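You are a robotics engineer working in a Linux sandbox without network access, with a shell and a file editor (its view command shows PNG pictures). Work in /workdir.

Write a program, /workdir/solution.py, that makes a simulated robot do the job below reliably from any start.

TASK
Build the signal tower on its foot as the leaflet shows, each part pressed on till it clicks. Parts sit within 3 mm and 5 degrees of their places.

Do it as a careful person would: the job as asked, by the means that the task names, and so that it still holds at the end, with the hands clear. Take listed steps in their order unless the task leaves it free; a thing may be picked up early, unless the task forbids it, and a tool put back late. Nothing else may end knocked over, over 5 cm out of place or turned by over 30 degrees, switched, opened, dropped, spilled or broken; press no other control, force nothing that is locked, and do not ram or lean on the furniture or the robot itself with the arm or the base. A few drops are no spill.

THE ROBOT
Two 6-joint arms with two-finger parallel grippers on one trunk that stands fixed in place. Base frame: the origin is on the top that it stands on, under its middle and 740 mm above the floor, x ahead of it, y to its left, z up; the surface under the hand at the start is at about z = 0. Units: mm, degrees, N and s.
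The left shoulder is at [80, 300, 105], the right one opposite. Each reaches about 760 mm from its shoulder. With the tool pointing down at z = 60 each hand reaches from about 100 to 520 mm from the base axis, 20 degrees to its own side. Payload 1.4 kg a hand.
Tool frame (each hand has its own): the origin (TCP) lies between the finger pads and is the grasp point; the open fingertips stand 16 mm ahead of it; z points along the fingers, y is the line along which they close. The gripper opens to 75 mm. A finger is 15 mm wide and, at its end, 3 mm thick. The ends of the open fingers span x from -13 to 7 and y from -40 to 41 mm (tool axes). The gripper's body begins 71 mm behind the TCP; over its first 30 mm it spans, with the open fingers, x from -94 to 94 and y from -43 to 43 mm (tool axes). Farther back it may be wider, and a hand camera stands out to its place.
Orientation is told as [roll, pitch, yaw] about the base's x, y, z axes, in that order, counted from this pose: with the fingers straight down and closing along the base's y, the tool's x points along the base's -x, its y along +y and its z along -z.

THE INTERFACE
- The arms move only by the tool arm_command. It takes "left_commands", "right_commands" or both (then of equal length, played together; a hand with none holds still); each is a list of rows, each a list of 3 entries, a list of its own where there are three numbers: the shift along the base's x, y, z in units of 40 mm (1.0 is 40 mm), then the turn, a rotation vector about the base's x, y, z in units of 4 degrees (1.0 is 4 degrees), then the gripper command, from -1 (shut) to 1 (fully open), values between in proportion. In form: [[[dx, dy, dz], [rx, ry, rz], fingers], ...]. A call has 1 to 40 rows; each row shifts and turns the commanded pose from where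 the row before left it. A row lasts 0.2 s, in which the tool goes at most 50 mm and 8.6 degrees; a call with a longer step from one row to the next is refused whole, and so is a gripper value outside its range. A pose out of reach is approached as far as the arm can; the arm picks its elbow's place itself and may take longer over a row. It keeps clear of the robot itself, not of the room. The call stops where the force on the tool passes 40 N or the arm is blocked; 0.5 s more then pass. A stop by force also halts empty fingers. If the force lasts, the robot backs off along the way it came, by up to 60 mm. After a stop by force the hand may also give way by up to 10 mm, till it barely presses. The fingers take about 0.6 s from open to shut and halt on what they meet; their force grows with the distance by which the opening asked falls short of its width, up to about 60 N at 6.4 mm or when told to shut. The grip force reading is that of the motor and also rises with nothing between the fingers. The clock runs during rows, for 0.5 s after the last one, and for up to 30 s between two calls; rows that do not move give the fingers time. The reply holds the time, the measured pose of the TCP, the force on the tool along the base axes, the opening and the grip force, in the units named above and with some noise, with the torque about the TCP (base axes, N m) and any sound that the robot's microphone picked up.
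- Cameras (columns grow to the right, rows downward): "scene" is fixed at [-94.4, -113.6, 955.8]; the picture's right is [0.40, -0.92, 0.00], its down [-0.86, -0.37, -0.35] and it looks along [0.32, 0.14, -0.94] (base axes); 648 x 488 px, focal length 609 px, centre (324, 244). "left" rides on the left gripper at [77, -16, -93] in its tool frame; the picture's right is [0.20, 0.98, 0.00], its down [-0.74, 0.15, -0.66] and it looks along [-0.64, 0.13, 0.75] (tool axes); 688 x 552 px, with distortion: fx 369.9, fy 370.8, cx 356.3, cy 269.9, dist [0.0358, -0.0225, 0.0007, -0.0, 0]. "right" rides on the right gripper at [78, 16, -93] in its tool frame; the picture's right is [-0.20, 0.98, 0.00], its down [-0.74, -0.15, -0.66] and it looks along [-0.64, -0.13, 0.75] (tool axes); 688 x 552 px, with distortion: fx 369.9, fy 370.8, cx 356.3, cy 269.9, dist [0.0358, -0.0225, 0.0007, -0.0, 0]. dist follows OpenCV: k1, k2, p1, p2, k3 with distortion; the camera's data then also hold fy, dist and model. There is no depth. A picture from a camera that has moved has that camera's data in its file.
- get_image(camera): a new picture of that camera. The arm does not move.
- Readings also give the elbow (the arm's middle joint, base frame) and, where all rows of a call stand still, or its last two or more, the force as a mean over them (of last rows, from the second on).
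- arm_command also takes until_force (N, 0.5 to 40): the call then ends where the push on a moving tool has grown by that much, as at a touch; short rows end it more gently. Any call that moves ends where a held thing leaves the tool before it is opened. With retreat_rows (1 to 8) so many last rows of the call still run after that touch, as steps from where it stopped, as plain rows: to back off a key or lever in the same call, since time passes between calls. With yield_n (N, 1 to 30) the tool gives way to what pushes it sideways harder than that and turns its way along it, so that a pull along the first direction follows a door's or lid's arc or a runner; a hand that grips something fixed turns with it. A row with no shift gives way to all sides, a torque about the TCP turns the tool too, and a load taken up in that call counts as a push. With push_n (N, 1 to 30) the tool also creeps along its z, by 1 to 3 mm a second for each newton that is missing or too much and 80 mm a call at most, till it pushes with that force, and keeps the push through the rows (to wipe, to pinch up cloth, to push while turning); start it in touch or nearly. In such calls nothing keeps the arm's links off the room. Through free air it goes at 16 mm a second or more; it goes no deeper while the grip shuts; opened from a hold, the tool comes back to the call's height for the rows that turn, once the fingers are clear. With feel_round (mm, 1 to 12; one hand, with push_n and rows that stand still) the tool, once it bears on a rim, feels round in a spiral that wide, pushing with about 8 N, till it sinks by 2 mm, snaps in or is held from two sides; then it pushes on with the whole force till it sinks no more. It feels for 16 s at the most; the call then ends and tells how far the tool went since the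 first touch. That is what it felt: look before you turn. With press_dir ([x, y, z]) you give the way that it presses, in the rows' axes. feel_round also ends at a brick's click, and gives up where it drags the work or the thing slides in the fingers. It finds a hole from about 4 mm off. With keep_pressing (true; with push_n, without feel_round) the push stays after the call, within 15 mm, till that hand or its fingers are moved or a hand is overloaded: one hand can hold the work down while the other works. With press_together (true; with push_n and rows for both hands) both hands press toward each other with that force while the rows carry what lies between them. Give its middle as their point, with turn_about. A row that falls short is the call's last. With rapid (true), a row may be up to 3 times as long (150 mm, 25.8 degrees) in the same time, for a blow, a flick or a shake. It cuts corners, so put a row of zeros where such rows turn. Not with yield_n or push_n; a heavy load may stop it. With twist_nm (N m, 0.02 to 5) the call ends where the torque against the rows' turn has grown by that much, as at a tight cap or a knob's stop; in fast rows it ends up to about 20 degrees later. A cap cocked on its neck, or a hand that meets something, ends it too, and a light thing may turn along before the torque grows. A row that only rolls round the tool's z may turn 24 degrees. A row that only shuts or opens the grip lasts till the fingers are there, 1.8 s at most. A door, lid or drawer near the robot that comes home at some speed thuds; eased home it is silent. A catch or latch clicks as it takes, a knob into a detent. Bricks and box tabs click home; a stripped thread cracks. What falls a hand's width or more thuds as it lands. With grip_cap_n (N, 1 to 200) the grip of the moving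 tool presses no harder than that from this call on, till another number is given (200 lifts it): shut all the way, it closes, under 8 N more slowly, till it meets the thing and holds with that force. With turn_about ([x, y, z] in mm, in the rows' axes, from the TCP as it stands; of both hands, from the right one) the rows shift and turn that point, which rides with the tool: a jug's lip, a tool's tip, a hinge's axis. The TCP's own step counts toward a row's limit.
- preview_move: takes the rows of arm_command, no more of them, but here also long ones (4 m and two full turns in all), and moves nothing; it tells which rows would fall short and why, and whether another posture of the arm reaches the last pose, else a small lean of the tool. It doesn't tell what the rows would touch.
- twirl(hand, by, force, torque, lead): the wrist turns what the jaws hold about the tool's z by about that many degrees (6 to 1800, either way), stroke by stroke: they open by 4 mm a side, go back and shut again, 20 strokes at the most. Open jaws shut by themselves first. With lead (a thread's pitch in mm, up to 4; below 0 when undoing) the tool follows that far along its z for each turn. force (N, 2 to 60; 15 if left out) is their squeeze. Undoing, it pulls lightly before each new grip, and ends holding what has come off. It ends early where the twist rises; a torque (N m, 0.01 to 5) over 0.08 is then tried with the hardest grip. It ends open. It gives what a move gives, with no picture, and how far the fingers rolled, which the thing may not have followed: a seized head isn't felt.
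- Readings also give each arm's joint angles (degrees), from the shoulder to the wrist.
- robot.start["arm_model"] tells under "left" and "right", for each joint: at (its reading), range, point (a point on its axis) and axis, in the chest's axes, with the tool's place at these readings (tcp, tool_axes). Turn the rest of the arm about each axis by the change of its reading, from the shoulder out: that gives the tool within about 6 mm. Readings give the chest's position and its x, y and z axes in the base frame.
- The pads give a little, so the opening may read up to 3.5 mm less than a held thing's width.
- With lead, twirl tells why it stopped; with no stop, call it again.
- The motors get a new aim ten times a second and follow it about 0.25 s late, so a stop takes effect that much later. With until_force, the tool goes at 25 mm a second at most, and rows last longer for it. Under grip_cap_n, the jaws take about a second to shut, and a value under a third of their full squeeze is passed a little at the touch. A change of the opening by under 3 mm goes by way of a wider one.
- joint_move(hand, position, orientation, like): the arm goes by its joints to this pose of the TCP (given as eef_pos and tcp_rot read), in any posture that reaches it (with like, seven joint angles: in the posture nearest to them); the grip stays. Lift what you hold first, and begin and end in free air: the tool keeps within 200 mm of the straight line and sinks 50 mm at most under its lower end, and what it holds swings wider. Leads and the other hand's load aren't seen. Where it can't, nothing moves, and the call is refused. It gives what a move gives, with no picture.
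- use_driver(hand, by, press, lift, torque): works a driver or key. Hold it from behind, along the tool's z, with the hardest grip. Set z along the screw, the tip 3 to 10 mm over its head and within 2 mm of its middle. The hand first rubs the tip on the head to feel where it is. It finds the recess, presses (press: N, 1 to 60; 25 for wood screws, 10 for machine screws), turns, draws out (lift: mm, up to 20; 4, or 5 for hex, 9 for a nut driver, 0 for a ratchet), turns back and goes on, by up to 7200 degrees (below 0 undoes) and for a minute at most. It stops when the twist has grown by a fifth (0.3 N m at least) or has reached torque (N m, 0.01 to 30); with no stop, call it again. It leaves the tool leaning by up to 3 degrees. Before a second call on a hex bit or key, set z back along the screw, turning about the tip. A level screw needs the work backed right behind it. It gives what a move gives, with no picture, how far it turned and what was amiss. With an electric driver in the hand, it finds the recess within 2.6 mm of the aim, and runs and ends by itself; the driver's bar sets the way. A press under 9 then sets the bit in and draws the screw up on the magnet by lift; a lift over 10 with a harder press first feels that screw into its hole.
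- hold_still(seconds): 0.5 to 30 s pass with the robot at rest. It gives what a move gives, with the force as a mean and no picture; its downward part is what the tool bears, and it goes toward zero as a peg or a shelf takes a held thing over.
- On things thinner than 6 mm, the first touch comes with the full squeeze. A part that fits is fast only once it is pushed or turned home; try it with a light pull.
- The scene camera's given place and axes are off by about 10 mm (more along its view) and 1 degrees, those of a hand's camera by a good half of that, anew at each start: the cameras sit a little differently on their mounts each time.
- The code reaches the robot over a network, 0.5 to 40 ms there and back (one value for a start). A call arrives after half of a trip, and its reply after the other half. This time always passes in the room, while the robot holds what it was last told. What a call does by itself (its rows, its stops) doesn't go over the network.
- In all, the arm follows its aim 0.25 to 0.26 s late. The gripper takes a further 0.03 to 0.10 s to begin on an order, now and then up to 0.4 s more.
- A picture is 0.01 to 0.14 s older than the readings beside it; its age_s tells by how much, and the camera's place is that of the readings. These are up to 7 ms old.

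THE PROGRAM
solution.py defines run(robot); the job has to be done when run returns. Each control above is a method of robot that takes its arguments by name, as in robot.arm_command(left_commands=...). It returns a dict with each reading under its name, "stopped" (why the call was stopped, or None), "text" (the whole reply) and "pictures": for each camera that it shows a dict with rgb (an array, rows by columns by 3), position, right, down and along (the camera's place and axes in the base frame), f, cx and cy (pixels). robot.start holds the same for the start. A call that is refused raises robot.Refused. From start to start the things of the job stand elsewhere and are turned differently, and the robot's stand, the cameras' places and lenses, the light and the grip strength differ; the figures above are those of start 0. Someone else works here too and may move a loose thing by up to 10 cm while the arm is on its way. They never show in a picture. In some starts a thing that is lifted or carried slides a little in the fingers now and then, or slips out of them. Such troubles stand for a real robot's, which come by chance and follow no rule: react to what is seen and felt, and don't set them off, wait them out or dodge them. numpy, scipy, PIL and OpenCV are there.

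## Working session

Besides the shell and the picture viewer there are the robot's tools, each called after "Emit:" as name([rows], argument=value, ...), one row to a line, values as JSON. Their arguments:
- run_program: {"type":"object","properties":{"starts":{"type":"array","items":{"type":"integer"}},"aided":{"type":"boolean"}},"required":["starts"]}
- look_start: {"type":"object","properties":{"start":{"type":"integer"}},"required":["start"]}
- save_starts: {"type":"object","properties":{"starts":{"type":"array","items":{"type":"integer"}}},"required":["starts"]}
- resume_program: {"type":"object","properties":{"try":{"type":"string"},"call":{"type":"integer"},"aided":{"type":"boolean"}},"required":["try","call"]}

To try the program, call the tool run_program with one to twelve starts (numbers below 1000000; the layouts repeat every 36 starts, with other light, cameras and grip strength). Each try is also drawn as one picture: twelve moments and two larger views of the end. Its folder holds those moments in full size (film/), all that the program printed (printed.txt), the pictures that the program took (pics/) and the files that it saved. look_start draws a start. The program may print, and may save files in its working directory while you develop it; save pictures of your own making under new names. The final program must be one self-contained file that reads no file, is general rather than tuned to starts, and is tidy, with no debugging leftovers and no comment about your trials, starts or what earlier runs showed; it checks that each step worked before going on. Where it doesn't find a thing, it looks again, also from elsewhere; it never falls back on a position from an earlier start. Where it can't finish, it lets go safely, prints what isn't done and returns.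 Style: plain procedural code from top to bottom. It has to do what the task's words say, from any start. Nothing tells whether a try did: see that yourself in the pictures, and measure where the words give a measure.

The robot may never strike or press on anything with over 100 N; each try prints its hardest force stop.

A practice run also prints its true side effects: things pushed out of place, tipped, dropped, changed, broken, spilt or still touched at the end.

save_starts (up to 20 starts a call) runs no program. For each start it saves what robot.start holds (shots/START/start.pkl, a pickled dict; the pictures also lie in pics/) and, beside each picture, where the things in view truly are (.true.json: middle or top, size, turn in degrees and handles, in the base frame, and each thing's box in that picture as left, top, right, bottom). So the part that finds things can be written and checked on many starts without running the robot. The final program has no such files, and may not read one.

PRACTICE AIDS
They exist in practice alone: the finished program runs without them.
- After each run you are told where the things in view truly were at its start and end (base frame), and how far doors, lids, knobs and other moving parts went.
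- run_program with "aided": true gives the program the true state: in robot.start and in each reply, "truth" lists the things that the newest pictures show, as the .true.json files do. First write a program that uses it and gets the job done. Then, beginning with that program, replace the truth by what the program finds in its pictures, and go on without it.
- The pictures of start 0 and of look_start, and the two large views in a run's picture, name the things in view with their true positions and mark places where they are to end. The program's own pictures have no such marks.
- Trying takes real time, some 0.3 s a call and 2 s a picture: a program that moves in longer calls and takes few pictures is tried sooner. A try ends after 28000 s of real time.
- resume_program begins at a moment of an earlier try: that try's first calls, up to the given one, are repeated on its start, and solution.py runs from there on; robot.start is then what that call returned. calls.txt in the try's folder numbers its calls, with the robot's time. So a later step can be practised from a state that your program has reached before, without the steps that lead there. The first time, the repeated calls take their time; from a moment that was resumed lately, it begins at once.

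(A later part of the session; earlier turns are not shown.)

```bash
cd /workdir && cat src/e_move.py src/f_look.py
```

```text
# ---------------------------------------------------------------- moving

def reading(hand):
    """The TCP and the tool's axes as the motors tell them."""
    R = Rotation.from_euler('xyz', S['reply'][hand + '_tcp_rot'], degrees=True).as_matrix() @ DOWN
    return np.array(S['reply'][hand + '_eef_pos']), R


def pose(hand):
    """The TCP and the tool's axes, set right by what the hand's camera saw last."""
    (p, R), (offset, bend) = reading(hand), S['error'][hand]
    return p + offset, R @ bend


def ask(control, **arguments):
    """Calls a control of the robot, and notes the joints that are heard to click home or to let go."""
    try:
        reply = getattr(S['robot'], control)(**arguments)
    except S['robot'].Refused as refusal:
        raise RuntimeError(f'the robot refused a call: {refusal}') from None
    S['sounds'] += re.findall('snap|pop', ' '.join(re.findall('heard:(.*)', reply['text'])))
    return reply


def clicks():
    return S['sounds'].count('snap')


def halted():
    """Why the last call ended short of its aim, if it did."""
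    return S['reply']['stopped'] or 'out of reach' in S['reply']['text'] and 'out of reach'


def send(hand, shifts, turns):
    """Plays rows of shifts and turns, and checks that the arm got through with what it holds."""
    grip = 2 * S['grip'][hand] / OPEN - 1
    rows = [[(shift / 40).tolist(), (spin / 4).tolist(), grip] for shift, spin in zip(shifts, turns)]
    S['hand'] = hand
    for first in range(0, len(rows), 40):
        S['reply'] = ask('arm_command', **{hand + '_commands': rows[first:first + 40]})
        if S['held'] and S['held']['hand'] == hand and S['reply'][hand + '_finger_gap'] < 8:
            lost, S['held'] = S['held']['name'], None
            raise RuntimeError(f'the {lost} slipped out of the fingers')
        if halted():
            raise RuntimeError(f'the {hand} arm stopped: {halted()}')


def nudge(hand, shift, spin=(0, 0, 0), pace=15):
    """Moves the commanded pose in a straight line, by at most pace a row."""
    count = 1 + int(max(norm(shift) / pace, norm(spin) / 4))
    send(hand, [np.divide(shift, count)] * count, [np.divide(spin, count)] * count)


def reach(hand, p, R, within=1.5, pace=15):
    """Goes straight to a pose, and makes up for what the soft joints fall short or overshoot."""
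    p_now, R_now = pose(hand)
    nudge(hand, p - p_now, turn_of(R @ R_now.T), pace)
    extra = np.zeros(3)
    for attempt in range(6):
        miss = p - pose(hand)[0]
        if norm(miss[:2]) < within and abs(miss[2]) < max(within, 1.2):
            return
        if norm(miss) > 15 or S['reply'][hand + '_force'][2] > 12:
            raise RuntimeError(f'something holds the {hand} hand back')
        if attempt < 5:
            nudge(hand, 0.7 * miss, pace=1.5)
            extra += 0.7 * miss
    if norm(extra) > 3:
        nudge(hand, -0.7 * extra, pace=2)       # the hand does not follow, so it must not go on pushing


def fingers(hand, gap):
    S['grip'][hand] = gap
    send(hand, np.zeros((3, 3)), np.zeros((3, 3)))


def go_to_angles(hand, goal):
    held = S['held'] if S['held'] and S['held']['hand'] == hand else None
    load = None
    if held:
        P = np.vstack([circle(15, z, 15)[:, :3] for z in (10, kind_of(held['name'])['height'] - 10)])
        load = np.c_[P @ held['R'].T + held['p'], np.full(len(P), 10)]
    path = route(hand, goal, load)
    if path is None:
        raise RuntimeError(f'the {hand} arm has no clear way')
    _, _, p, R = forward(hand, path)
    effort = np.maximum(norm(np.diff(p, axis=0)) / 28, norm(turn_of(R[1:] @ R[:-1].transpose(0, 2, 1))) / 6)
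    progress = np.r_[0, np.cumsum(effort + 1e-6)]
    times = np.linspace(0, progress[-1], 2 + int(progress[-1]))
    _, _, p, R = forward(hand, np.transpose([np.interp(times, progress, column) for column in path.T]))
    p[0], R[0] = pose(hand)
    send(hand, np.diff(p, axis=0), turn_of(R[1:] @ R[:-1].transpose(0, 2, 1)))


def park(hand):
    if norm((joint_angles(hand) - S['park'][hand]) * REACH_OF_JOINTS) > 30:
        go_to_angles(hand, S['park'][hand])


def travel(hand, p, yaw, lean):
    """Takes the fingertips to a point above the low things, with the other arm out of the way."""
    S['stance'] = hand, p, yaw, lean
    park(other_hand(hand))
    R = attitude(yaw, lean)
    angles, slack = inverse(hand, (p - R @ PAD)[None], R[None])
    if slack[0] < 0:
        raise RuntimeError(f'the {hand} hand does not reach {p.round()}')
    go_to_angles(hand, angles[0])


# ---------------------------------------------------------------- looking

# Corners of a finger (x, y beyond its pad, z), and its edges that the hand's camera shows:
# (corner, corner, 1 on the camera's side or -1 on the other, number of points).
FINGER = np.array([[4.9, 17.3, -36.1], [4.5, 7.3, -11], [4.2, 2.6, 16.8], [3.3, 0.1, 16.9], [-7.8, 0.6, 18],
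                   [-20.7, 0.7, 4], [-43.5, 2.2, -21.2], [-6.6, -0.1, 16.3], [-19, -0.1, 2], [-36.7, 1.1, -17.7]])
FINGER_EDGES = [(0, 1, 1, 14), (1, 2, 1, 12), (2, 3, 1, 3), (3, 7, 1, 4), (7, 8, 1, 10), (8, 9, 1, 10),
                (0, 1, -1, 14), (1, 2, -1, 12), (2, 3, -1, 3), (3, 4, -1, 5), (4, 5, -1, 10), (5, 6, -1, 8)]


def fit_fingers(hand, picture):
    """Fits the outline of the open fingers: the share of it that lies on edges, and the view in the tool frame."""
    view, (p, R) = view_of(picture), reading(hand)
    view.update(p=(view['p'] - p) @ R, R=view['R'] @ R)
    E = []
    for a, b, side, count in FINGER_EDGES:
        side *= HANDS[hand]
        edge = line(FINGER[a], FINGER[b], norm(FINGER[b] - FINGER[a]) / (count + 0.1))
        edge[:, 1] += S['reply'][hand + '_finger_gap'] / 2
        E.append(edge * [1, side, 1, -side, -1, -side])
    E = np.vstack(E)

    def moved(x):
        return dict(view, p=view['p'] + x[:3] @ view['R'], R=turn(x[3:]) @ view['R'])

    def fitted(x):
        stiffness = 1 / np.array([4, 4, 8, 0.5, 0.5, 0.5]) ** 2
        for span in (6, 4, 3, 2, 2, 1.5):
            uv, normal = edge_pixels(moved(x), E)
            offset, strength = nearest_edges(view, uv, normal, span)
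            J = np.transpose([((project(moved(x + d), E[:, :3]) - uv) * normal).sum(1) for d in np.eye(6) / 100]) * 100
            weight = np.clip(strength / 0.15, 0, 1) ** 2 / (1 + (offset / (0.4 * span)) ** 2)
            x = x + np.linalg.solve(J.T @ (J * weight[:, None]) + np.diag(stiffness),
                                    J.T @ (weight * offset) - stiffness * x)
        return np.mean((np.abs(offset) < 1) & (strength > 0.03)), moved(x)

    normal, grey, starts = edge_pixels(view, E)[1], view['image'].mean(2), []
    for depth in range(-24, 25, 3):
        shifts = np.array([(x, y, depth) for x in np.arange(-16, 16.1, 0.8) for y in np.arange(-16, 16.1, 0.8)])
        uv = project(view, E[:, :3] - (shifts @ view['R'])[:, None])
        scores = np.clip(sample(grey, uv + 3 * normal) - sample(grey, uv - 3 * normal), -0.1, 0.2).mean(1)
        starts.append((scores.max(), np.r_[shifts[scores.argmax()], 0, 0, 0]))
    return max((fitted(x) for _, x in sorted(starts, key=lambda start: -start[0])[:4]), key=lambda fit: fit[0])


def calibrate(hand):
    """Finds where the hand's camera truly sits in the tool frame."""
    fits = []
    while len(fits) < 4 and not any(share > 0.85 for share, _ in fits):
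        if fits:
            nudge(hand, (-30, 0, 10), (0, -5, 0))
        fits.append(fit_fingers(hand, ask('get_image', camera=hand)['pictures'][hand]))
    _, view = max(fits, key=lambda fit: fit[0])
    S['mount'][hand] = view['p'], view['R']


def on_hand(view, hand):
    """The view with its camera where the hand now is."""
    (p, R), (place, axes) = pose(hand), S['mount'][hand]
    return dict(view, p=p + R @ place, R=axes @ R.T)


def look(hand):
    return on_hand(view_of(ask('get_image', camera=hand)['pictures'][hand]), hand)


def level(hand, fit, known, axes):
    """Sets the hand's pose right by a fitted upright thing whose place is known along some axes; gives that place."""
    (p, R), (offset, bend) = pose(hand), S['error'][hand]
    righting = between(fit['R'][:, 2], UP)
    place = p + righting @ (fit['p'] - p)
    shift = (known - place) * axes
    S['error'][hand] = offset + shift, turn(turn_of(bend @ R.T @ righting @ R))
    return place + shift


def note(found):
    """Takes sightings of parts on the table into the map."""
    done = ORDER[:S['built']] + ([S['held']['name']] if S['held'] else [])
    for name, (score, p) in found.items():
        news = name not in S['parts'] and all(norm(q - p) > 35 for q in S['parts'].values())
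        if name not in done and norm(p - S['foot']) > 55 and (score > 0.85 or news):
            S['parts'] = {other: q for other, q in S['parts'].items() if norm(q - p) > 35}
            S['parts'][name] = p


def table_only(view, hands):
    """The view without the robot, the leaflets and the tower."""
    view = without_robot(view, hands)
    for board in S['boards']:
        view = masked(view, board_corners(board))
    return masked(view, np.vstack([circle(RADIUS, z, 8)[:, :3] for z in (0, tower_height(S['built']))]) + S['foot'])


def scene_view():
    view = view_of(ask('get_image', camera='scene')['pictures']['scene'])
    return dict(view, p=view['p'] + S['scene shift'])


def scan_scene():
    """Adds to the map what the scene camera shows, except where a hand has seen better."""
    found = find_parts(table_only(scene_view(), list(HANDS)), *TABLE)
    note({name: (score, p) for name, (score, p) in found.items()
          if not any(name == wrong and norm(p - q) < 30 for wrong, q in S['not there'])})


def scan_below(hand, view):
    p = pose(hand)[0][:2]
    note(find_parts(table_only(view, [hand]), p - 230, p + 230))


def is_part(view, name, fit):
    """Whether a fitted thing has this part's colour, and suits its shape better than any other."""
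    kind = name.split()[-1]
    if kind in ('lamp', 'lens') and judge(view, kind, fit['p'], True).get(name, 0) < 0.5:
        return False
    rivals = [locate(view, KINDS[other], fit['p'], np.eye(3), 16, 6) for other in USUAL_EDGES if other != kind]
    return all(rival['score'] < 1.15 * fit['score'] for rival in rivals)


def see_part(hand, view, name, span):
    """Measures a part on the table with the hand's camera, and gives its place."""
    fit = locate(view, kind_of(name), S['parts'][name], np.eye(3), span, 6 if span > 10 else 2)
    if fit['share'] < 0.45 or span > 10 and not is_part(view, name, fit):
        S['not there'].append((name, S['parts'].pop(name)))
        scan_below(hand, view)
        raise RuntimeError(f'the {name} is not where it was')
    S['parts'][name] = level(hand, fit, np.zeros(3), UP)
    return S['parts'][name]


def without_part(view, name, fit):
    r, low, high = kind_of(name)['solids'][0]
    return masked(view, np.vstack([circle(r + 1, z)[:, :3] for z in (low - 1, high)]) @ fit['R'].T + fit['p'])


def near_or_far(view, name, p, R, span):
    """Fits a part close to where it should be, unless one that has slid or tipped suits the picture clearly better."""
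    fit = locate(view, kind_of(name), p, R, span, span / 2)
    if fit['share'] < 0.65:
        far = locate(view, kind_of(name), p, R, 16, 12)
        if far['score'] > 1.12 * fit['score']:
            return far
    return fit


def see_held(hand, view):
    """Measures how the part sits in the fingers; gives the view without it."""
    held, (p, R) = S['held'], pose(hand)
    fit = near_or_far(view, held['name'], p + R @ held['p'], R @ held['R'], 4)
    if fit['share'] < 0.45:
        raise RuntimeError(f"the {held['name']} does not show between the fingers")
    held.update(p=(fit['p'] - p) @ R, R=turn(turn_of(R.T @ fit['R'])))
    return without_part(view, held['name'], fit)


def see_tower(hand, view, count, span, levels=4):
    """Measures the top of a tower of so many parts, and sets the hand's pose right by it."""
    seat, shape = S['foot'] + seat_height(count) * UP, tower_shape(count, levels)
    fit = locate(view, shape, seat, turn(S['foot yaw'] * UP), span, 6 if span > 10 else 1.5)
    if fit['share'] < 0.55 and span < 25:
        return see_tower(hand, view, count, 2.5 * span, levels)
    if fit['share'] < 0.55:
        fit = max(fit, locate(view, shape, seat, np.eye(3), 120, 6), key=lambda fit: fit['score'])
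    if fit['share'] < (0.55 if count else 0.43):        # the bare foot is grey on grey
        raise RuntimeError('the top of the tower does not show')
    if 'marks' in shape:
        S['foot yaw'] = turn_of(fit['R'])[2]
    return level(hand, fit, seat, 1)


def sway(before, now):
    """How far the tower's top has bent aside between two pictures of the scene camera; zero where too little shows."""
    top, bottom = seat_height(S['built']), seat_height(0)
    P = np.vstack([circle(RADIUS + 2, z, 1)[:, :3] for z in range(bottom, max(seat_height(S['built'] - 1), 30))])
    P = P[P @ unit((before['p'] - S['foot']) * [1, 1, 0]) > -6] + S['foot']
    P = P[in_sight(before, project(before, P))]
    if len(P) < 500:
        return np.zeros(3)
    uv, lever = project(before, P), (P[:, 2:] - bottom) / (top - bottom)
    moves = [project(before, P + lever * direction / 2) - uv for direction in np.eye(3)[:2]]
    J = np.array([(sample(before['image'], uv - move) - sample(before['image'], uv + move)).ravel() for move in moves])
    change = now['image'] - before['image']
    change = sample(change - np.median(change, (0, 1)), uv).ravel()
    return np.r_[np.linalg.solve(J @ J.T + 0.5 * np.eye(2), J @ change), 0]
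```

```bash
cd /workdir && cat src/g_job.py
```

```text
# ---------------------------------------------------------------- planning

def others(*names):
    return [p for name, p in S['parts'].items() if name not in names]


def table_stances(hand, name, place, leans, count, parts, limits=ROOMY):
    return stances(hand, place, (kind_of(name)['grasp'] + 2, HOVER), leans, count, parts, limits)


def tower_stances(hand, count, leans=TOWER_LEANS, limits=ROOMY):
    kind = kind_of(ORDER[count])
    heights = (seat_height(count) + kind['grasp'], tower_height(count) + kind['grasp'] + 25)
    return stances(hand, S['foot'], heights, leans, max(count - 1, 0), others(*ORDER[:count + 1]), limits)


def direct_plan(name, place):
    """The best (comfort, hand, heading, lean) to take a part from a place onto the tower in its turn."""
    count, plans = ORDER.index(name), []
    for hand in HANDS:
        drops = tower_stances(hand, count)
        if drops:
            grasps = table_stances(hand, name, place, list(drops), count, others(*ORDER[:count + 1]))
            plans += [(comfort + drops[lean][0], hand, yaw, lean) for lean, (comfort, yaw) in grasps.items()]
    return max(plans, default=None)


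def free_spots(name):
    """Free places on the table in front of the robot, the roomiest and handiest first."""
    foot, spots = S['foot'], []
    for p in (np.array([x, y, 0.0]) for x in range(100, 421, 20) for y in range(-300, 241, 20)):
        room = min([norm(p - q) for q in others(name)] + [norm(p - foot) - 45]
                   + [norm(p[:2] - q) - 70 for q in [(0, 0)] + [arm_base(hand) for hand in HANDS]]
                   + [to_board(p, board) + 20 for board in S['boards']]
                   + [norm((p - spot)[:2]) + 50 for _, spot, _, _ in S['failed']])
        if room > 80:
            spots.append((min(room, 110) - norm(p - foot) / 10, p))
    return [p for _, p in sorted(spots, key=lambda spot: -spot[0])]


def drop_spots(hand, name, lean, limits):
    """Places and headings for this hand to put a part down at."""
    for p in free_spots(name)[:120]:
        for _, yaw in table_stances(hand, name, p, [lean], S['built'], others(name), limits).values():
            yield p, yaw


def interim_spot(hand, name, lean):
    """A place and a heading to put a part down at, so that it can go onto the tower from there."""
    return next((spot for spot in drop_spots(hand, name, lean, ROOMY) if direct_plan(name, spot[0])), None)


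def relay_plan(name, limits):
    """The best (comfort, hand, heading, lean) to move a part to a handier place."""
    grasps = [(comfort, hand, yaw, lean) for hand in HANDS for lean, (comfort, yaw)
              in table_stances(hand, name, S['parts'][name], TABLE_LEANS, S['built'], others(name), limits).items()]
    return next((plan for plan in sorted(grasps, reverse=True) if interim_spot(plan[1], name, plan[3])), None)


def next_pick():
    """The part to take next, and how. Parts that are hard to get at are moved while the tower is low."""
    left = ORDER[S['built']:]
    for name in left:
        if name in S['parts'] and not direct_plan(name, S['parts'][name]):
            plan = relay_plan(name, ROOMY) or name == left[0] and relay_plan(name, TIGHT)
            if plan:
                return name, plan
    plan = direct_plan(left[0], S['parts'][left[0]])
    if not plan:
        S['failed'] = []
        del S['parts'][left[0]]
        raise RuntimeError(f'no hand can get at the {left[0]}')
    return left[0], plan


# ---------------------------------------------------------------- the steps of the job

def visit(hand, spot, height, leans):
    """Takes an open hand to a height over a spot of the table, if it can get there."""
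    views = [(*view, lean) for lean, view in stances(hand, spot, (height,), leans, S['built'], None, ROOMY).items()]
    if views:
        S['grip'][hand] = OPEN
        travel(hand, spot + height * UP, *max(views)[1:])
    return bool(views)


def search(names):
    """Looks from more and more places till these parts are all on the map."""
    scan_scene()
    for x, leans in ((200, (0, 10)), (240, (-28, -20)), (340, (0, 10)), (40, (0, 10))):
        for y in (-160, 160, -330, 330, 0, -460, 460):
            if all(name in S['parts'] for name in names):
                return
            hand = 'left' if y > 0 else 'right'
            if visit(hand, np.array([x, y, 0.0]), 125, leans):
                scan_scene()
                scan_below(hand, look(hand))


def find_boards(view):
    """Finds the leaflets that the arms must keep clear of; tells whether the tower's one shows."""
    score, board = find_board(view, -320, 240)
    if score > 0.3:
        next_score, next_board = find_board(view, 520, 900)
        keep_out = next_board if next_score > 0.4 else (board[0] + NEXT_BOARD[0], NEXT_BOARD[1], 0)
        S['boards'] = [np.array(board), np.array(keep_out)]
    return score > 0.3


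def find_foot(view, tilt):
    """Finds the foot in a picture that may be askew by tilt; tells whether it shows."""
    view, shape = masked(view, board_corners(S['boards'][0])), tower_shape(0)
    fits = [refine(view, shape, p, np.eye(3), (p, np.eye(3)), (10, 10, 1, 0.3, 0.3, 3)) if tilt == 0
            else locate(view, shape, p, np.eye(3), 16, tilt)
            for p in rough_places(view, shape, np.array([250, 0, seat_height(0)]), np.eye(3), 220, 0)]
    foot = max(fits, key=lambda fit: fit['score'], default=dict(share=0))
    if foot['share'] > 0.55:
        S['foot'] = foot['p'] * [1, 1, 0]
    return foot['share'] > 0.55


def find_fixtures():
    """Finds the leaflets and the foot; where they do not show, the hands draw back and look too."""
    for attempt in range(3):
        for hand, side in HANDS.items():
            if attempt and pose(hand)[0][2] < 180:
                nudge(hand, (-50, 0, 30), turn_of(attitude(25 * side * attempt, 10 * attempt) @ pose(hand)[1].T))
        view = without_robot(scene_view(), HANDS)
        if find_boards(view) and (find_foot(view, 0) or attempt and any(find_foot(look(hand), 6) for hand in HANDS)):
            return
    raise RuntimeError('the leaflet or the foot does not show')


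def survey():
    """Finds the fixtures and the parts, and ties the scene camera and the hands to the foot."""
    for hand in HANDS:
        if hand not in S['mount']:
            calibrate(hand)
    find_fixtures()
    scan_scene()
    for hand in HANDS:
        park(hand)
    scan_scene()
    for share, hand in zip((1, 0.5), sorted(HANDS, key=lambda hand: norm(S['foot'][:2] - arm_base(hand)))):
        if visit(hand, S['foot'], 90, (15, 25)):
            see_tower(hand, look(hand), 0, 70)
            shift = S['error'][hand][0] * [-share, -share, 0]
            S['error'] = {side: (offset + shift * offset.any(), bend) for side, (offset, bend) in S['error'].items()}
            S['scene shift'], S['foot'] = S['scene shift'] + shift, S['foot'] + shift
            S['boards'] = [board + shift for board in S['boards']]
            S['parts'] = {name: p + shift for name, p in S['parts'].items()}
    S['surveyed'] = True
    search(ORDER)


def lower(hand, goal, R, within):
    """Goes down to a pose at the table, or as near as it gets where it meets the table a little early."""
    try:
        reach(hand, goal, R, within, 8)
    except RuntimeError:
        if norm(pose(hand)[0] - goal) > 9 or halted():
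            raise
        nudge(hand, 4 * UP, pace=2)


def grasp(hand, name, place, axes, R, height):
    """Lowers the open fingers round a part that stands at a place, and shuts them on it at a height above that."""
    lower(hand, place + height * axes[:, 2] - R @ PAD, R, 1.2)
    p, R = pose(hand)
    fingers(hand, 0)
    if not 44 < S['reply'][hand + '_finger_gap'] < 53:
        raise RuntimeError(f'the fingers did not close on the {name}')
    S['held'] = dict(hand=hand, name=name, p=(place - p) @ R, R=R.T @ axes)


def held_lean():
    """How the fingers lean when the part that they hold is upright."""
    x, _, z = S['held']['R'][:, 2]
    return np.degrees(np.arctan2(-x, -z))


def pick(hand, name, yaw, lean):
    """Takes a part from the table."""
    R, away, low = attitude(yaw, lean), way_up(yaw, lean), grasp_height(name, lean)
    S['grip'][hand] = OPEN
    travel(hand, S['parts'][name] + low * UP + (HOVER - low) * away, yaw, lean)
    expected, place = S['parts'][name], see_part(hand, look(hand), name, 36)
    if norm(place - expected) > 20:
        raise RuntimeError(f'the {name} has been moved')
    for rise in (kind_of(name)['height'] + 10 - low, 5):
        p, goal = pose(hand)[0], place + low * UP + rise * away - R @ PAD
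        over_goal = goal + (p - goal)[2] * away
        if norm(over_goal - p) > 5:
            reach(hand, over_goal, R, 4)
        reach(hand, goal, R, 2.5)
        place = see_part(hand, look(hand), name, 6)
    grasp(hand, name, place, np.eye(3), R, low)
    del S['parts'][name]
    nudge(hand, HOVER * away)
    see_held(hand, look(hand))


def bring_held(hand, target, within):
    """Moves the held part, upright, to stand at target."""
    held, (_, R) = S['held'], pose(hand)
    if tilt_of(R @ held['R']) > 1:
        R = between(R @ held['R'][:, 2], UP) @ R
    reach(hand, target - R @ held['p'], R, within, 8)


def let_go(hand):
    """Opens the fingers by stages, so that the part slides down between them without a kick."""
    S['held'] = None
    for gap in (46, 53, 66):
        fingers(hand, gap)


def put_down(hand, place, yaw):
    """Sets the held part down on a free place of the table."""
    name, away = S['held']['name'], way_up(yaw, held_lean())
    travel(hand, place + kind_of(name)['grasp'] * UP + HOVER * away, yaw, held_lean())
    see_held(hand, look(hand))
    bring_held(hand, place + 12 * UP, 2)
    R = pose(hand)[1]
    lower(hand, place + UP - R @ S['held']['p'], R, 2)
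    let_go(hand)
    S['parts'][name] = place
    nudge(hand, HOVER * away)
    see_part(hand, look(hand), name, 16)


def line_up(hand, height, within):
    """Brings the held part to a height over its seat; gives how far from the seat it is then seen, and its tilt."""
    seat = S['foot'] + seat_height(S['built']) * UP
    bring_held(hand, seat + height * UP, within)
    see_tower(hand, see_held(hand, look(hand)), S['built'], 4)
    p, R = pose(hand)
    return p + R @ S['held']['p'] - seat, tilt_of(R @ S['held']['R'])


def mount(hand, yaw):
    """Lines the held part up with the tower and lets it go onto the spigot.

    The part does not touch the tower while it is gripped, for a push from the side opens the joints below.
    Only the base, which could tip off the foot's thin spigot, is first lowered well over it.
    """
    count, name = S['built'], S['held']['name']
    top, last, snaps = tower_height(count) - seat_height(count), 7.5 if count else 12, clicks()
    travel(hand, S['foot'] + (tower_height(count) + kind_of(name)['grasp'] + 28) * UP, yaw, held_lean())
    see_tower(hand, see_held(hand, look(hand)), count, 30)
    for height in [top + 9] + [13] * (top > 13):
        line_up(hand, height, 2)
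    for _ in range(5):
        off, tilt = line_up(hand, last, 0.6)
        if norm(off[:2]) < 1 and off[2] < last + 2 and tilt < 2:
            break
    if count == 0 and line_up(hand, 5, 1.5)[0][2] > 7:
        raise RuntimeError(f'the {name} does not go onto the foot')
    S.update(built=count + 1, presses=0, awaited=snaps + 1)
    let_go(hand)


def see_top(hand, gap):
    """Lifts the fingers over the part that was put on last, sets them to a gap, and gives its place and axes."""
    count, R = S['built'] - 1, pose(hand)[1]
    reach(hand, S['foot'] + (tower_height(count + 1) + 10) * UP - R @ TIP, R, 3, 8)
    fingers(hand, gap)
    view = look(hand)
    fit = near_or_far(view, ORDER[count], S['foot'] + (seat_height(count) + 1) * UP, np.eye(3), 12)
    if fit['share'] < 0.55:
        see_tower(hand, view, count, 12)
        S.update(built=count, awaited=0)
        raise RuntimeError(f'the {ORDER[count]} has not stayed on the tower')
    return fit['p'], fit['R']


def push(hand, snaps, lift, drag=0, before=None):
    """Pushes down with the fingertips, harder by steps, till more than so many joints have clicked; then eases off.

    A push from the side would open the joints below. So the aim goes just the way that the arm yields,
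    and with a picture from before the touch it is steered against the tower's sway.
    """
    (start, R), shift, spin = pose(hand), np.zeros(3), np.zeros(3)
    newtons, steps = (1, 22) if before else (1.75 / give(hand, UP)[0][2], 15)
    for _ in range(steps):
        if before:                              # a call for a picture tells no sounds, so all must be at rest by then
            S['reply'] = ask('hold_still', seconds=0.5)
        if clicks() > snaps or norm((pose(hand)[0] - start)[:2]) > 8 or S['reply'][hand + '_force'][2] > 17:
            break
        aside = R[:, 2] * [drag, drag, 0] - (0.7 * sway(before, scene_view()) if before else 0)
        step, roll = give(hand, newtons * (np.clip(aside, -0.6, 0.6) - UP))
        nudge(hand, step, roll, 2)
        shift, spin = shift + step, spin + roll
    nudge(hand, np.r_[(pose(hand)[0] - start)[:2], max(-1.5, lift + shift[2])] - shift, -spin, 2)


def press(hand, name, top):
    """Presses on the tower's top with the fingertips. The cap needs the most force, on the longest lever."""
    R, snaps = pose(hand)[1], clicks()
    touch = top + 1.75 * UP - R @ TIP - 2.75 * unit(R[:, 0] * [1, 1, 0])
    reach(hand, touch + 3.25 * UP, R, 1.2, 4)
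    before = without_robot(scene_view(), HANDS, 1.1) if name.endswith('cap') else None
    nudge(hand, (touch - pose(hand)[0]) * UP, pace=2)
    push(hand, snaps, 6, 0.3, before)
    nudge(hand, 12 * UP, pace=4)


def refasten(count):
    """Grips a low part of the finished tower from the side and pushes it home again.

    A joint that has let go does not click under a push that comes through the parts above it.
    """
    place = S['foot'] + (seat_height(count + 1) - 6) * UP
    plans = [(comfort, hand, yaw) for hand in HANDS
             for comfort, yaw in stances(hand, place, (0, 50), [SIDE_LEAN], count + 1, [], TIGHT).values()]
    if not plans:
        S['to repair'].pop(0)
        raise RuntimeError(f'no hand can get at the {ORDER[count]}')
    _, hand, yaw = max(plans)
    R, away = attitude(yaw, SIDE_LEAN), way_up(yaw, SIDE_LEAN)
    S['grip'][hand] = OPEN
    travel(hand, place + 50 * away, yaw, SIDE_LEAN)
    for span, goal in ((40, place + 30 * away), (8, place + 5 * away), (4, place)):
        see_tower(hand, look(hand), len(ORDER), span, 10)
        reach(hand, goal - R @ PAD, R, span / 4, 8)
    S['to repair'].pop(0)
    snaps, heard = clicks(), len(S['sounds'])
    fingers(hand, 54)
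    fingers(hand, 44)
    push(hand, snaps, 0)
    fingers(hand, OPEN)
    nudge(hand, 50 * away, pace=8)
    if 'pop' in (S['sounds'][heard:] if count else S['sounds'][heard:][-1:]):
        S['to repair'].insert(0, 0)             # the joint on the foot is the first to let go


def retake(hand, name, place, axes):
    """Lifts the part that was put on last off the tower again."""
    count, height = ORDER.index(name), 0.6 * kind_of(name)['rise']
    fingers(hand, OPEN)
    p, R = pose(hand)
    reach(hand, np.r_[(place + height * axes[:, 2] - R @ PAD)[:2], p[2]], R)
    grasp(hand, name, place, axes, R, height)
    S.update(built=count, awaited=0)
    nudge(hand, (tower_height(count) - seat_height(count) + 20) * UP, pace=3)


def fasten(hand):
    """Presses the part that was put on last till it clicks; takes it up again if it does not sit on its seat."""
    count, name = S['built'] - 1, ORDER[S['built'] - 1]
    place, axes = see_top(hand, 33 if name.endswith('lens') else 0)
    off = place - S['foot'] - seat_height(count) * UP
    if tilt_of(axes) > 5 or norm(off[:2]) > 6 or off[2] > (7 if S['presses'] < 2 else 3.7):
        retake(hand, name, place, axes)
        raise RuntimeError(f'the {name} did not sit right')
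    if S['presses'] < 3:
        S['presses'] += 1
        press(hand, name, place + kind_of(name)['height'] * axes[:, 2])
    else:
        print(f'no click was heard from the {name}, but it has been pressed hard and sits on its seat')
        S.update(awaited=0, unheard=S['unheard'] + 1)


def open_joints():
    return S['built'] - clicks() - S['unheard'] + S['sounds'].count('pop')


def set_aside():
    """Puts the held part down, if it can where it will go onto the tower from."""
    hand, name, lean = S['held']['hand'], S['held']['name'], held_lean()
    spot = interim_spot(hand, name, lean) or next(drop_spots(hand, name, lean, TIGHT), None)
    if not spot:
        S['failed'] = []
        raise RuntimeError(f'there is no place for the {name}')
    put_down(hand, *spot)


def fetch():
    """Picks up the part that is due, or one that has to be moved first."""
    due = ORDER[S['built']]
    search([due])
    if due not in S['parts']:
        S['not there'] = []
        S['patience'] -= 6
        raise RuntimeError(f'the {due} does not show upright anywhere')
    name, (_, hand, yaw, lean) = next_pick()
    pick(hand, name, yaw, lean)


def next_step():
    """Does the next thing that the job needs."""
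    if not S['surveyed']:
        survey()
    elif S['held']:
        hand, lean = S['held']['hand'], held_lean()
        drops = S['held']['name'] == ORDER[S['built']] and tower_stances(hand, S['built'], [lean], (3, 2, 7.5))
        if drops:
            mount(hand, drops[lean][1])
        else:
            set_aside()
    elif clicks() < S['awaited']:
        fasten(S['hand'])
    elif S['built'] < len(ORDER):
        fetch()
    else:
        S['to repair'] = S['to repair'] or list(range(len(ORDER)))
        refasten(S['to repair'][0])


def back_off(trouble):
    """After a mishap: marks the stance as a bad one, opens empty fingers and lifts the hand that moved last."""
    print(trouble)
    hand = S['hand']
    S['patience'] -= 1
    S['failed'] += [S.pop('stance')] if 'stance' in S else []
    with suppress(RuntimeError):
        if not S['held']:
            fingers(hand, OPEN)
        if pose(hand)[0][2] < max(90, tower_height(S['built']) + 50):
            nudge(hand, 50 * UP, pace=10)


def set_down_here():
    """Lowers the held part till it stands on the table or on what is below it, and lets it go."""
    hand, bottom = S['held']['hand'], S['held']['p']
    for _ in range(100):
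        p, R = pose(hand)
        if (p + R @ bottom)[2] < 3 or S['reply'][hand + '_force'][2] > 8:
            break
        nudge(hand, -3 * UP, pace=3)
    let_go(hand)
    nudge(hand, HOVER * UP)


def leave():
    """Puts down what is still held, and takes the hands clear."""
    for attempt in range(6):
        try:
            if S['held'] and attempt < 3:
                set_aside()
            elif S['held']:
                set_down_here()
            for hand in sorted(HANDS, key=lambda hand: hand != S['hand']):
                park(hand)
            return
        except RuntimeError as trouble:
            back_off(trouble)


def not_done():
    """What the job still lacks, in words."""
    lacks = [f'the {name} is not on the tower' for name in ORDER[S['built']:]]
    return lacks + [f'{open_joints()} of the joints did not click'] * (open_joints() > 0)


def begin(robot):
    S.update({'robot': robot, 'reply': robot.start, 'model': robot.start['arm_model'], 'mount': {}, 'park': {},
              'error': dict.fromkeys(HANDS, (np.zeros(3), np.eye(3))), 'grip': dict.fromkeys(HANDS, OPEN),
              'parts': {}, 'not there': [], 'failed': [], 'scene shift': np.zeros(3), 'foot yaw': 0,
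              'surveyed': False, 'built': 0, 'sounds': [], 'awaited': 0, 'unheard': 0, 'to repair': [],
              'fallen': set(), 'upturned': set(), 'held': None, 'hand': 'left', 'patience': 26})
    for hand, yaw in (('left', 20), ('right', 0)):
        R = attitude(yaw, 20)
        p = np.r_[arm_base(hand), 190] + turn(yaw * UP)[:, 0] * 210
        S['park'][hand] = inverse(hand, p[None], R[None])[0][0]


def run(robot):
    begin(robot)
    for _ in range(100):
        if not not_done() or S['patience'] <= 0:
            break
        try:
            next_step()
        except Exception as trouble:            # whatever went wrong, the hands must end up safe
            back_off(trouble)
    if 'foot' in S:
        leave()
    print('not done: ' + '; '.join(not_done()) if not_done() else 'the tower is built')
```

```bash
cd /workdir && cat src/c_fit.py src/d_find.py
```

```text
# ---------------------------------------------------------------- fitting shapes to pictures

def view_of(picture):
    """A picture with its camera, ready for measuring."""
    u, _, vt = np.linalg.svd(np.array([picture['right'], picture['down'], picture['along']], float))
    image = cv2.GaussianBlur(np.log(picture['rgb'].astype(np.float32) + 25), (0, 0), 0.8)
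    return dict(image=image, mask=np.zeros(image.shape[:2], np.float32),
                p=np.array(picture['position'], float), R=u @ vt,
                f=np.array([picture['f'], picture.get('fy', picture['f'])]),
                c=np.array([picture['cx'], picture['cy']]) - 0.5,
                dist=np.array(picture.get('dist', np.zeros(5)), float))


def project(view, P):
    Q = (P - view['p']) @ view['R'].T
    x, y = Q[..., 0] / np.maximum(Q[..., 2], 5), Q[..., 1] / np.maximum(Q[..., 2], 5)
    k1, k2, p1, p2, k3 = view['dist']
    r2 = np.minimum(x * x + y * y, 2)
    k = 1 + r2 * (k1 + r2 * (k2 + r2 * k3))
    bent = [x * k + 2 * p1 * x * y + p2 * (r2 + 2 * x * x), y * k + p1 * (r2 + 2 * y * y) + 2 * p2 * x * y]
    return np.stack(bent, -1) * view['f'] + view['c']


def sample(image, uv, outside=None):
    """The image's values at any array of pixel positions."""
    flat = uv.reshape(-1, 2).astype(np.float32)
    grid = np.vstack([flat, np.zeros((-len(flat) % 1024, 2), np.float32)]).reshape(-1, 1024, 2)
    border = cv2.BORDER_REPLICATE if outside is None else cv2.BORDER_CONSTANT
    out = cv2.remap(image, grid, None, cv2.INTER_LINEAR, borderMode=border, borderValue=outside or 0)
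    return out.reshape(-1, *image.shape[2:])[:len(flat)].reshape(*uv.shape[:-1], *image.shape[2:])


def in_sight(view, uv):
    return sample(view['mask'], uv, outside=1) < 0.01


def masked(view, P):
    """The view with the hull of these points blanked out."""
    mask = view['mask'].copy()
    cv2.fillConvexPoly(mask, cv2.convexHull(project(view, P).astype(np.int32)), 1)
    return dict(view, mask=mask)


def circle(r, z, step=2.0, x=0, y=0):
    """Points (x, y, z) and tangents along a level circle."""
    t = np.linspace(0, 2 * np.pi, max(int(2 * np.pi * r / step), 8), endpoint=False)
    return np.c_[x + r * np.cos(t), y + r * np.sin(t), 0 * t + z, -np.sin(t), np.cos(t), 0 * t]


def line(a, b, step=2.0):
    d = np.subtract(b, a)
    count = max(int(norm(d) / step), 1)
    return np.c_[a + np.outer((np.arange(count) + 0.5) / count, d), np.tile(unit(d), (count, 1))]


def polygon(corners, step):
    return np.vstack([line(corners[i - 1], corners[i], step) for i in range(len(corners))])


def tower_shape(count, levels=4):
    """The top levels of a tower of so many parts, with its origin on the next seat."""
    names = (['foot'] + ORDER[:count])[-levels:]
    shape = dict(solids=[], rings=[])
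    z = -sum(kind_of(name)['rise'] for name in names)
    for name in names:
        kind, shown = kind_of(name), None if name == names[-1] else 1
        shape['solids'] += [(r, low + z, high + z) for r, low, high in kind['solids'][:shown]]
        shape['rings'] += [(r, height + z) for r, height in kind['rings'][:shown]]
        if name == 'foot':
            corners = np.array([(1, 1), (-1, 1), (-1, -1), (1, -1)])
            screws = [circle(4.45, z + 6.2, 1.5, *(32.5 * corner)) for corner in corners]
            plate = polygon(np.c_[39.7 * corners, np.full(4, z + 5.8)], 4)
            label = polygon(np.c_[corners * [4.6, 20.4] - [28.3, 0], np.full(4, z + 6)], 3)
            shape['marks'] = np.vstack(screws + [plate, label])
        z += kind['rise']
    return shape


def with_dome(E, eye, step, radius, height, middle):
    """Edge points with the skyline of a flattened ball on top of them, less those that the ball hides."""
    scale, rim = np.array([radius, radius, height]), E[:, 2].max()
    e = (eye - middle * UP) / scale
    skyline = circle(np.sqrt(1 - 1 / (e @ e)), 1 / norm(e), step / radius).reshape(-1, 2, 3)
    skyline = skyline @ between(UP, unit(e)).T * scale
    skyline = np.c_[skyline[:, 0] + middle * UP, unit(skyline[:, 1])]
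    shown = (E[:, 2] < rim) | (E[:, :2] @ eye[:2] > 0) | ((E[:, :3] - middle * UP) / scale @ e > 1)
    return np.vstack([E[shown], skyline[skyline[:, 2] > rim]])


def outline(shape, eye, step):
    """Points and tangents of the edges of a shape that show from eye (in the shape's own frame)."""
    lines = [circle(r, z, step) for r, z in shape['rings']] + [shape.get('marks', np.zeros((0, 6)))]
    for r, low, high in shape['solids']:
        half = np.arccos(r / max(norm(eye[:2]), r))
        for t in np.arctan2(eye[1], eye[0]) + np.array([-half, half]):
            x, y = r * np.cos(t), r * np.sin(t)
            lines.append(line((x, y, low + 0.5), (x, y, high - 0.5), step))
    E = np.vstack(lines)
    if 'dome' in shape:
        E = with_dome(E, eye, step, *shape['dome'])
    P, ray = E[:, :3], eye - E[:, :3] + 1e-6
    a, b = norm(ray[:, :2]) ** 2, (ray[:, :2] * P[:, :2]).sum(1)
    shown = np.ones(len(E), bool)
    for r, low, high in shape['solids']:
        root = np.sqrt(np.maximum(b * b - a * (norm(P[:, :2]) ** 2 - (r - 0.3) ** 2), 0))
        ends = (np.array([[low + 0.1], [high - 0.3]]) - P[:, 2]) / ray[:, 2]
        enter = np.maximum(np.maximum((-b - root) / a, ends.min(0)), 1e-3)
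        shown &= np.minimum((root - b) / a, ends.max(0)) < enter + 1e-3
    return E[shown]


def edge_pixels(view, E):
    """Where these edge points are in the picture, and the normals of the edges there."""
    uv = project(view, E[:, :3])
    along = unit(project(view, E[:, :3] + 0.2 * E[:, 3:]) - uv)
    return uv, along[:, ::-1] * [1, -1]


def placed(view, shape, p, R, step=2.0):
    """The edge points of a shape at a pose that are in sight: in space, in pixels, and their normals."""
    E = outline(shape, (view['p'] - p) @ R, step)
    E = np.c_[E[:, :3] @ R.T + p, E[:, 3:] @ R.T]
    uv, normal = edge_pixels(view, E)
    keep = in_sight(view, uv)
    return E[keep, :3], uv[keep], normal[keep]


def nearest_edges(view, uv, normal, reach):
    """For each pixel, how far along its normal the best edge lies, and how strong that is."""
    offsets = np.arange(-reach - 1.5, reach + 1.6, 0.5)
    across = uv[:, None] + normal[:, None] * offsets[:, None]
    along = normal[:, None, ::-1] * [1, -1]
    profile = sum(sample(view['image'], across + s * along) for s in (-1.5, 0, 1.5)) / 3
    slope, offsets = norm(profile[:, 2:] - profile[:, :-2]), offsets[2:-2]
    before, here, after = slope[:, :-2], slope[:, 1:-1], slope[:, 2:]
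    worth = np.sqrt(here) * ((here >= after) & (here > before)) * np.exp(-0.5 * (offsets / (0.6 * reach + 0.5)) ** 2)
    best = np.arange(len(uv)), worth.argmax(1)
    curve = np.minimum(before[best] - 2 * here[best] + after[best], -1e-6)
    offset = offsets[best[1]] + 0.25 * np.clip((before[best] - after[best]) / curve, -1, 1)
    return offset, here[best] * (worth[best] > 0)


def refine(view, shape, p, R, guess, spread, step=2.0):
    """Draws a shape onto the picture's edges; spread tells how far each number of the pose may be from the guess."""
    stiffness = 1 / np.array(spread, float) ** 2
    for reach in (2.5, 2, 1.5, 1.5, 1.5):
        P, uv, normal = placed(view, shape, p, R, step)
        if len(P) < 20:
            return dict(p=p, R=R, share=0, score=0)
        offset, strength = nearest_edges(view, uv, normal, reach)
        moves = np.array([0 * P + e for e in np.eye(3)] + [np.cross(e, P - p) * np.pi / 180 for e in R.T])
        J = ((project(view, P + 0.1 * moves) - uv) * normal).sum(2).T * 10
        back, x = np.r_[guess[0] - p, turn_of(R.T @ guess[1])], np.zeros(6)
        for _ in range(6):
            weight = 0.5 * np.clip(strength / 0.1, 0, 1) ** 2 / (1 + ((offset - J @ x) / (0.5 * reach)) ** 2) ** 2
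            x = np.linalg.solve(J.T @ (J * weight[:, None]) + np.diag(stiffness),
                                J.T @ (weight * offset) + stiffness * back)
        p, R = p + x[:3], R @ turn(x[3:])
    miss = np.abs(offset - J @ x)
    votes = np.sqrt(np.minimum(strength / 0.25, 1)) / (1 + (miss / 0.75) ** 2)
    return dict(p=p, R=R, share=np.mean((miss < 0.9) & (strength > 0.025)),
                score=(votes.sum() - 0.3 * stiffness @ (back - x) ** 2) / np.sqrt(len(P)))


def edge_scores(view, image, uv, normal, reach):
    """From -1 to 1: how well the picture's edges run across these normals."""
    along = normal[..., ::-1] * [1, -1]
    good, bad = (norm(sample(image, uv + reach * d) - sample(image, uv - reach * d)) for d in (normal, along))
    return (good - bad) / (good + bad + 0.06) * in_sight(view, uv)


def rough_places(view, shape, p, R, span, depth):
    """The few places within span sideways and depth along its axis where a shape suits the picture best."""
    P, _, normal = placed(view, shape, p, R, 3.0)
    if len(P) < 15:
        return []
    pitch = max(2, span / 60)
    steps = np.arange(-span, span + 0.1, pitch)
    shifts = np.array([(x, y, z) for z in np.linspace(-depth, depth, 1 + 2 * int(np.ceil(depth / 9)))
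                       for x in steps for y in steps if x * x + y * y <= span * span]) @ R.T
    pixels = pitch * view['f'][0] / norm(p - view['p'])
    image = cv2.GaussianBlur(view['image'], (0, 0), max(0.35 * pixels, 0.3))
    scores = edge_scores(view, image, project(view, P + shifts[:, None]), normal, max(pixels / 2, 1)).mean(1)
    places = []
    while len(places) < 5 and scores.max() > -1:
        places.append(p + shifts[scores.argmax()])
        scores[norm(np.cross(p + shifts - places[-1], unit(places[-1] - view['p']))) < 3 * pitch] = -1
    return places


def edge_windows(view):
    """For eight directions and each pixel, the window round it of how much an edge runs across that direction."""
    gx, gy = cv2.Sobel(view['image'], -1, 1, 0, ksize=1), cv2.Sobel(view['image'], -1, 0, 1, ksize=1)
    xx, xy, yy = ((a * b) @ np.ones(3, np.float32) for a, b in ((gx, gx), (gx, gy), (gy, gy)))
    maps = []
    for t in np.arange(8) * np.pi / 4:
        bias = (xx - yy) / 2 * float(np.cos(t)) + xy * float(np.sin(t))
        slope = np.sqrt(np.abs((xx + yy) / 2 + bias)) - np.sqrt(np.abs((xx + yy) / 2 - bias))
        ridge = np.sqrt(np.clip((slope - cv2.GaussianBlur(np.maximum(slope, 0), (0, 0), 2)) / 0.15, 0, 1))
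        maps.append(np.pad(cv2.GaussianBlur(ridge, (0, 0), 0.8) * (1 - view['mask']), WINDOW))
    return np.lib.stride_tricks.sliding_window_view(np.array(maps), (2 * WINDOW + 1,) * 2, axis=(1, 2))


def close_poses(view, windows, shape, p, R, depth, tilt):
    """Tries a shape at all distances, tilts and small shifts near a pose: the best (score, p, R) of each distance."""
    P, _, normal = placed(view, shape, p, R, 3.0)
    if len(P) < 15:
        return []
    direction = np.round(np.arctan2(normal[:, 1], normal[:, 0]) * 8 / np.pi).astype(int) % 8
    steps, middle = np.linspace(-tilt, tilt, 7), P.mean(0)
    spins = max(tilt, 2) * np.array([-0.67, 0, 0.67]) if 'marks' in shape else [0]
    turns = turn([R @ (a, b, c) for a in steps for b in steps for c in spins if np.hypot(a, b) < 1.1 * tilt])
    poses = []
    for far in np.linspace(-depth, depth, 11):
        centre = middle + far * unit(middle - view['p'])
        uv = project(view, centre + (P - middle) @ turns.transpose(0, 2, 1))
        uv = np.clip(uv.round(), 0, np.subtract(view['mask'].shape[::-1], 1)).astype(int)
        scores = np.array([windows[direction, v, u].sum(0) for u, v in uv.transpose(0, 2, 1)])
        k, v, u = np.unravel_index(scores.argmax(), scores.shape)
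        ray = unit(centre - view['p'])
        moves = unit(view['R'][:2] - np.outer(view['R'][:2] @ ray, ray))
        shift = np.linalg.solve((project(view, centre + moves) - project(view, centre)).T, [u - WINDOW, v - WINDOW])
        poses.append((scores.max() / np.sqrt(len(P)), centre + shift @ moves + turns[k] @ (p - middle), turns[k] @ R))
    return poses


def locate(view, shape, p, R, span, tilt):
    """The best fit of a shape that lies within span (mm) and tilt (degrees) of a guessed pose."""
    windows, depth = edge_windows(view), min(span, 18)
    places = rough_places(view, shape, p, R, span, depth) if span > 6 else []
    poses = sum((close_poses(view, windows, shape, place, R, depth, tilt) for place in places + [p]), [])
    fits = [refine(view, shape, *start[1:], (p, R), [span / 4] * 3 + [tilt / 4] * 2 + [2])
            for start in sorted(poses, key=lambda start: -start[0])[:5]]
    return max(fits, key=lambda fit: fit['score'], default=dict(p=p, R=R, share=0, score=0))


# ---------------------------------------------------------------- finding the things

USUAL_EDGES = dict(base=0.65, lamp=0.48, lens=0.6, buzzer=0.45, cap=0.72)   # of a part in full view
HUES = dict(red=(2, -1, -1), yellow=(1.3, 0.7, -2), green=(-1.6, 1.9, -0.3))


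def ring_maps(view, xs, ys):
    """For each kind, how well its main edges fit at each place of a grid on the table."""
    step = xs[1] - xs[0]
    dx, dy = np.meshgrid(*[np.arange(-16, 17) * step] * 2, indexing='ij')
    angle, maps = 2 * np.arctan2(dy, dx), {}

    def ring(r, z):
        if (r, z) not in maps:
            uv = project(view, np.stack(np.meshgrid(xs, ys, z, indexing='ij'), -1)[:, :, 0])
            gx, gy = np.gradient(cv2.GaussianBlur(sample(view['image'], uv), (0, 0), 0.6), axis=(0, 1))
            scale = in_sight(view, uv) / ((gx * gx + gy * gy).sum(2) + 0.03 ** 2)
            kernel = np.exp(-0.5 * ((np.hypot(dx, dy) - r) / 1.5) ** 2)
            fields = (gx * gx - gy * gy).sum(2) * scale, (2 * gx * gy).sum(2) * scale
            maps[r, z] = sum(cv2.filter2D(field, -1, kernel * wave(angle) / kernel.sum())
                             for field, wave in zip(fields, (np.cos, np.sin)))
        return maps[r, z]

    return {kind: (ring(25, 0) + ring(25, KINDS[kind]['solids'][0][2]) + ring(20, top)) / 3
            for kind, top in (('base', 27), ('lamp', 15), ('lens', 35), ('cap', 15))}


def above(value, limit, width):
    """A soft test of value > limit, from 0 to 1."""
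    return np.clip(0.5 + (value - limit) / (2 * width), 0, 1)


def judge(view, kind, p, sure=False):
    """How well the colours suit each part of this kind standing at p (sure: it is of this kind): name -> 0 to 1."""
    eye, top, height = view['p'] - p, KINDS[kind]['solids'][0][2], KINDS[kind]['height']

    def colours(*rings, near_side=False):
        P = np.vstack([circle(r, z)[:, :3] for r, z in rings])
        if near_side:
            P = P[unit(P[:, :2]) @ unit(eye[:2]) > 0.2]
        uv = project(view, P + p)
        return sample(view['image'], uv)[in_sight(view, uv)]

    table = colours((35, 0), (41, 0), near_side=True)
    skin = np.vstack([colours((22.5, top), (18, top + 4)), colours((25, top / 3), (25, top / 1.5), near_side=True)])
    middle, band = colours((3, height - 1)), colours((10, height - 1))
    if min(len(table), len(skin), len(middle), len(band)) < 5:
        return {}
    table, skin, middle, band = (c - np.median(table, 0) for c in (table, skin, middle, band))
    light, middle_light, band_light = (np.median(c.mean(1)) for c in (skin, middle, band))
    if kind == 'base':
        return {'black base': above(-light, 0.3, 0.1) * above(0.25, np.ptp(np.median(skin, 0)), 0.08)
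                * above(band_light - light, 0.2, 0.1)}
    if kind in ('buzzer', 'cap'):
        red, _, blue = np.median(band, 0)
        grey = above(0.16, np.ptp(np.median(band, 0)), 0.05) * above(0.14, np.median(np.abs(table)), 0.05)
        white = above(band_light + 2 * (red - blue), 0.11, 0.05)
        if kind == 'cap':
            return {'white cap': grey * white}
        return {'grey buzzer': grey * (1 - white) * above(0.03, light, 0.04) * above(band_light, -0.25, 0.08)}
    tint = np.median(skin[np.argsort(np.ptp(skin, axis=1))[-len(skin) // 3:]], 0)
    vivid = np.ptp(tint)
    filled = above(np.ptp(np.median(middle, 0)) / (vivid + 0.05), 0.45, 0.15) * above(middle_light - light, -0.1, 0.1)
    hue = max(HUES, key=lambda colour: unit(np.array(HUES[colour])) @ tint)
    if kind == 'lamp':
        return {hue + ' lamp': max(sure, filled) * above(np.ptp(np.median(skin, 0)), 0.2, 0.08)}
    hollow = max(sure, (1 - filled) * above(-middle_light, 0.2, 0.1))
    glare = 0.8 * above(light, 0, 0.1) * above(0.2, vivid, 0.05)        # hides the colour of a lens
    return {colour + ' lens': hollow * max(glare, (colour == hue) * above(vivid, 0.12, 0.08)) for colour in HUES}


def find_parts(view, low, high):
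    """The upright parts that a view shows between two corners of the table: name -> (score, place)."""
    xs, ys = np.arange(low[0], high[0], 2.0), np.arange(low[1], high[1], 2.0)
    grid = np.stack(np.meshgrid(xs, ys, 0, indexing='ij'), -1)[:, :, 0]
    maps = ring_maps(view, xs, ys)
    maps['buzzer'] = maps['base']
    peaks, readings, found = np.max(list(maps.values()), 0), [], {}
    for _ in range(16):
        if peaks.max() < 0.3:
            break
        distance = norm(grid - grid.reshape(-1, 3)[peaks.argmax()])
        peaks[distance < 48] = 0
        for kind, scores in maps.items():
            p = grid[distance < 30][scores[distance < 30].argmax()]
            p = refine(view, KINDS[kind], p, np.eye(3), (p, np.eye(3)), (10, 10, 1, 0.3, 0.3, 1), 3.0)['p']
            uv, normal = edge_pixels(view, outline(KINDS[kind], view['p'] - p, 2.0) + np.r_[p, 0, 0, 0])
            reach = max(1, 0.7 * view['f'][0] / norm(p - view['p']))
            edges = edge_scores(view, view['image'], uv, normal, reach).mean() / USUAL_EDGES[kind]
            readings += [(suits * edges, name, p * [1, 1, 0]) for name, suits in judge(view, kind, p).items()]
    for score, name, p in sorted(readings, key=lambda reading: -reading[0]):
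        if score > 0.55 and name not in found and all(norm(p - other) > 48 for _, other in found.values()):
            found[name] = score, p
    return found


def board_corners(board):
    """The corners of a leaflet's face; board is the middle of its front edge (x, y) and its yaw."""
    depth, half, height = BOARD
    face = np.array([(0, -half, 0), (0, half, 0), (depth, half, height), (depth, -half, height)])
    return face @ turn(board[2] * UP).T + [board[0], board[1], 0]


def find_board(view, y_low, y_high):
    """The best fit of a standing leaflet, by its edges and its warm paper: (score, board)."""
    shifts = np.array([(x, y, 0) for x in range(310, 560, 4) for y in range(y_low, y_high, 8)])
    best = (0, None)
    for yaw in range(-9, 10, 2):
        corners = board_corners((0, 0, yaw))
        E = polygon(corners, 24)
        inward = np.cross(unit(np.cross(corners[1] - corners[0], corners[3] - corners[0])), E[:, 3:])
        inner, outer = (project(view, E[:, :3] + s * inward + shifts[:, None]) for s in (6, -6))
        step = sample(view['image'], inner) - sample(view['image'], outer)
        votes = np.clip((step[..., 0] - step[..., 2]) / 0.08, -1, 1) + np.clip(step.mean(2) / 0.15, -0.3, 0.5)
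        scores = (votes * in_sight(view, inner) * in_sight(view, outer)).mean(1)
        if scores.max() > best[0]:
            best = scores.max(), (*shifts[scores.argmax(), :2], yaw)
    return best


def without_robot(view, hands, girth=0.6):
    """The view with the robot's fixed parts and these arms blanked out."""
    for x, y in [(0, 0)] + [arm_base(hand) for hand in HANDS]:
        view = masked(view, np.vstack([circle(36, z, 8, x, y)[:, :3] for z in (0, 90)]))
    for hand in hands:
        centres, radii = body(hand, joint_angles(hand)[None], S['reply'][hand + '_finger_gap'])
        for p, r in zip(centres[0], radii):
            depth = (p - view['p']) @ view['R'][2]
            if depth > 2 * r:
                radius = int(girth * r * view['f'][0] / depth)
                cv2.circle(view['mask'], project(view, p).astype(int).tolist(), radius, 1, -1)
    return view
```

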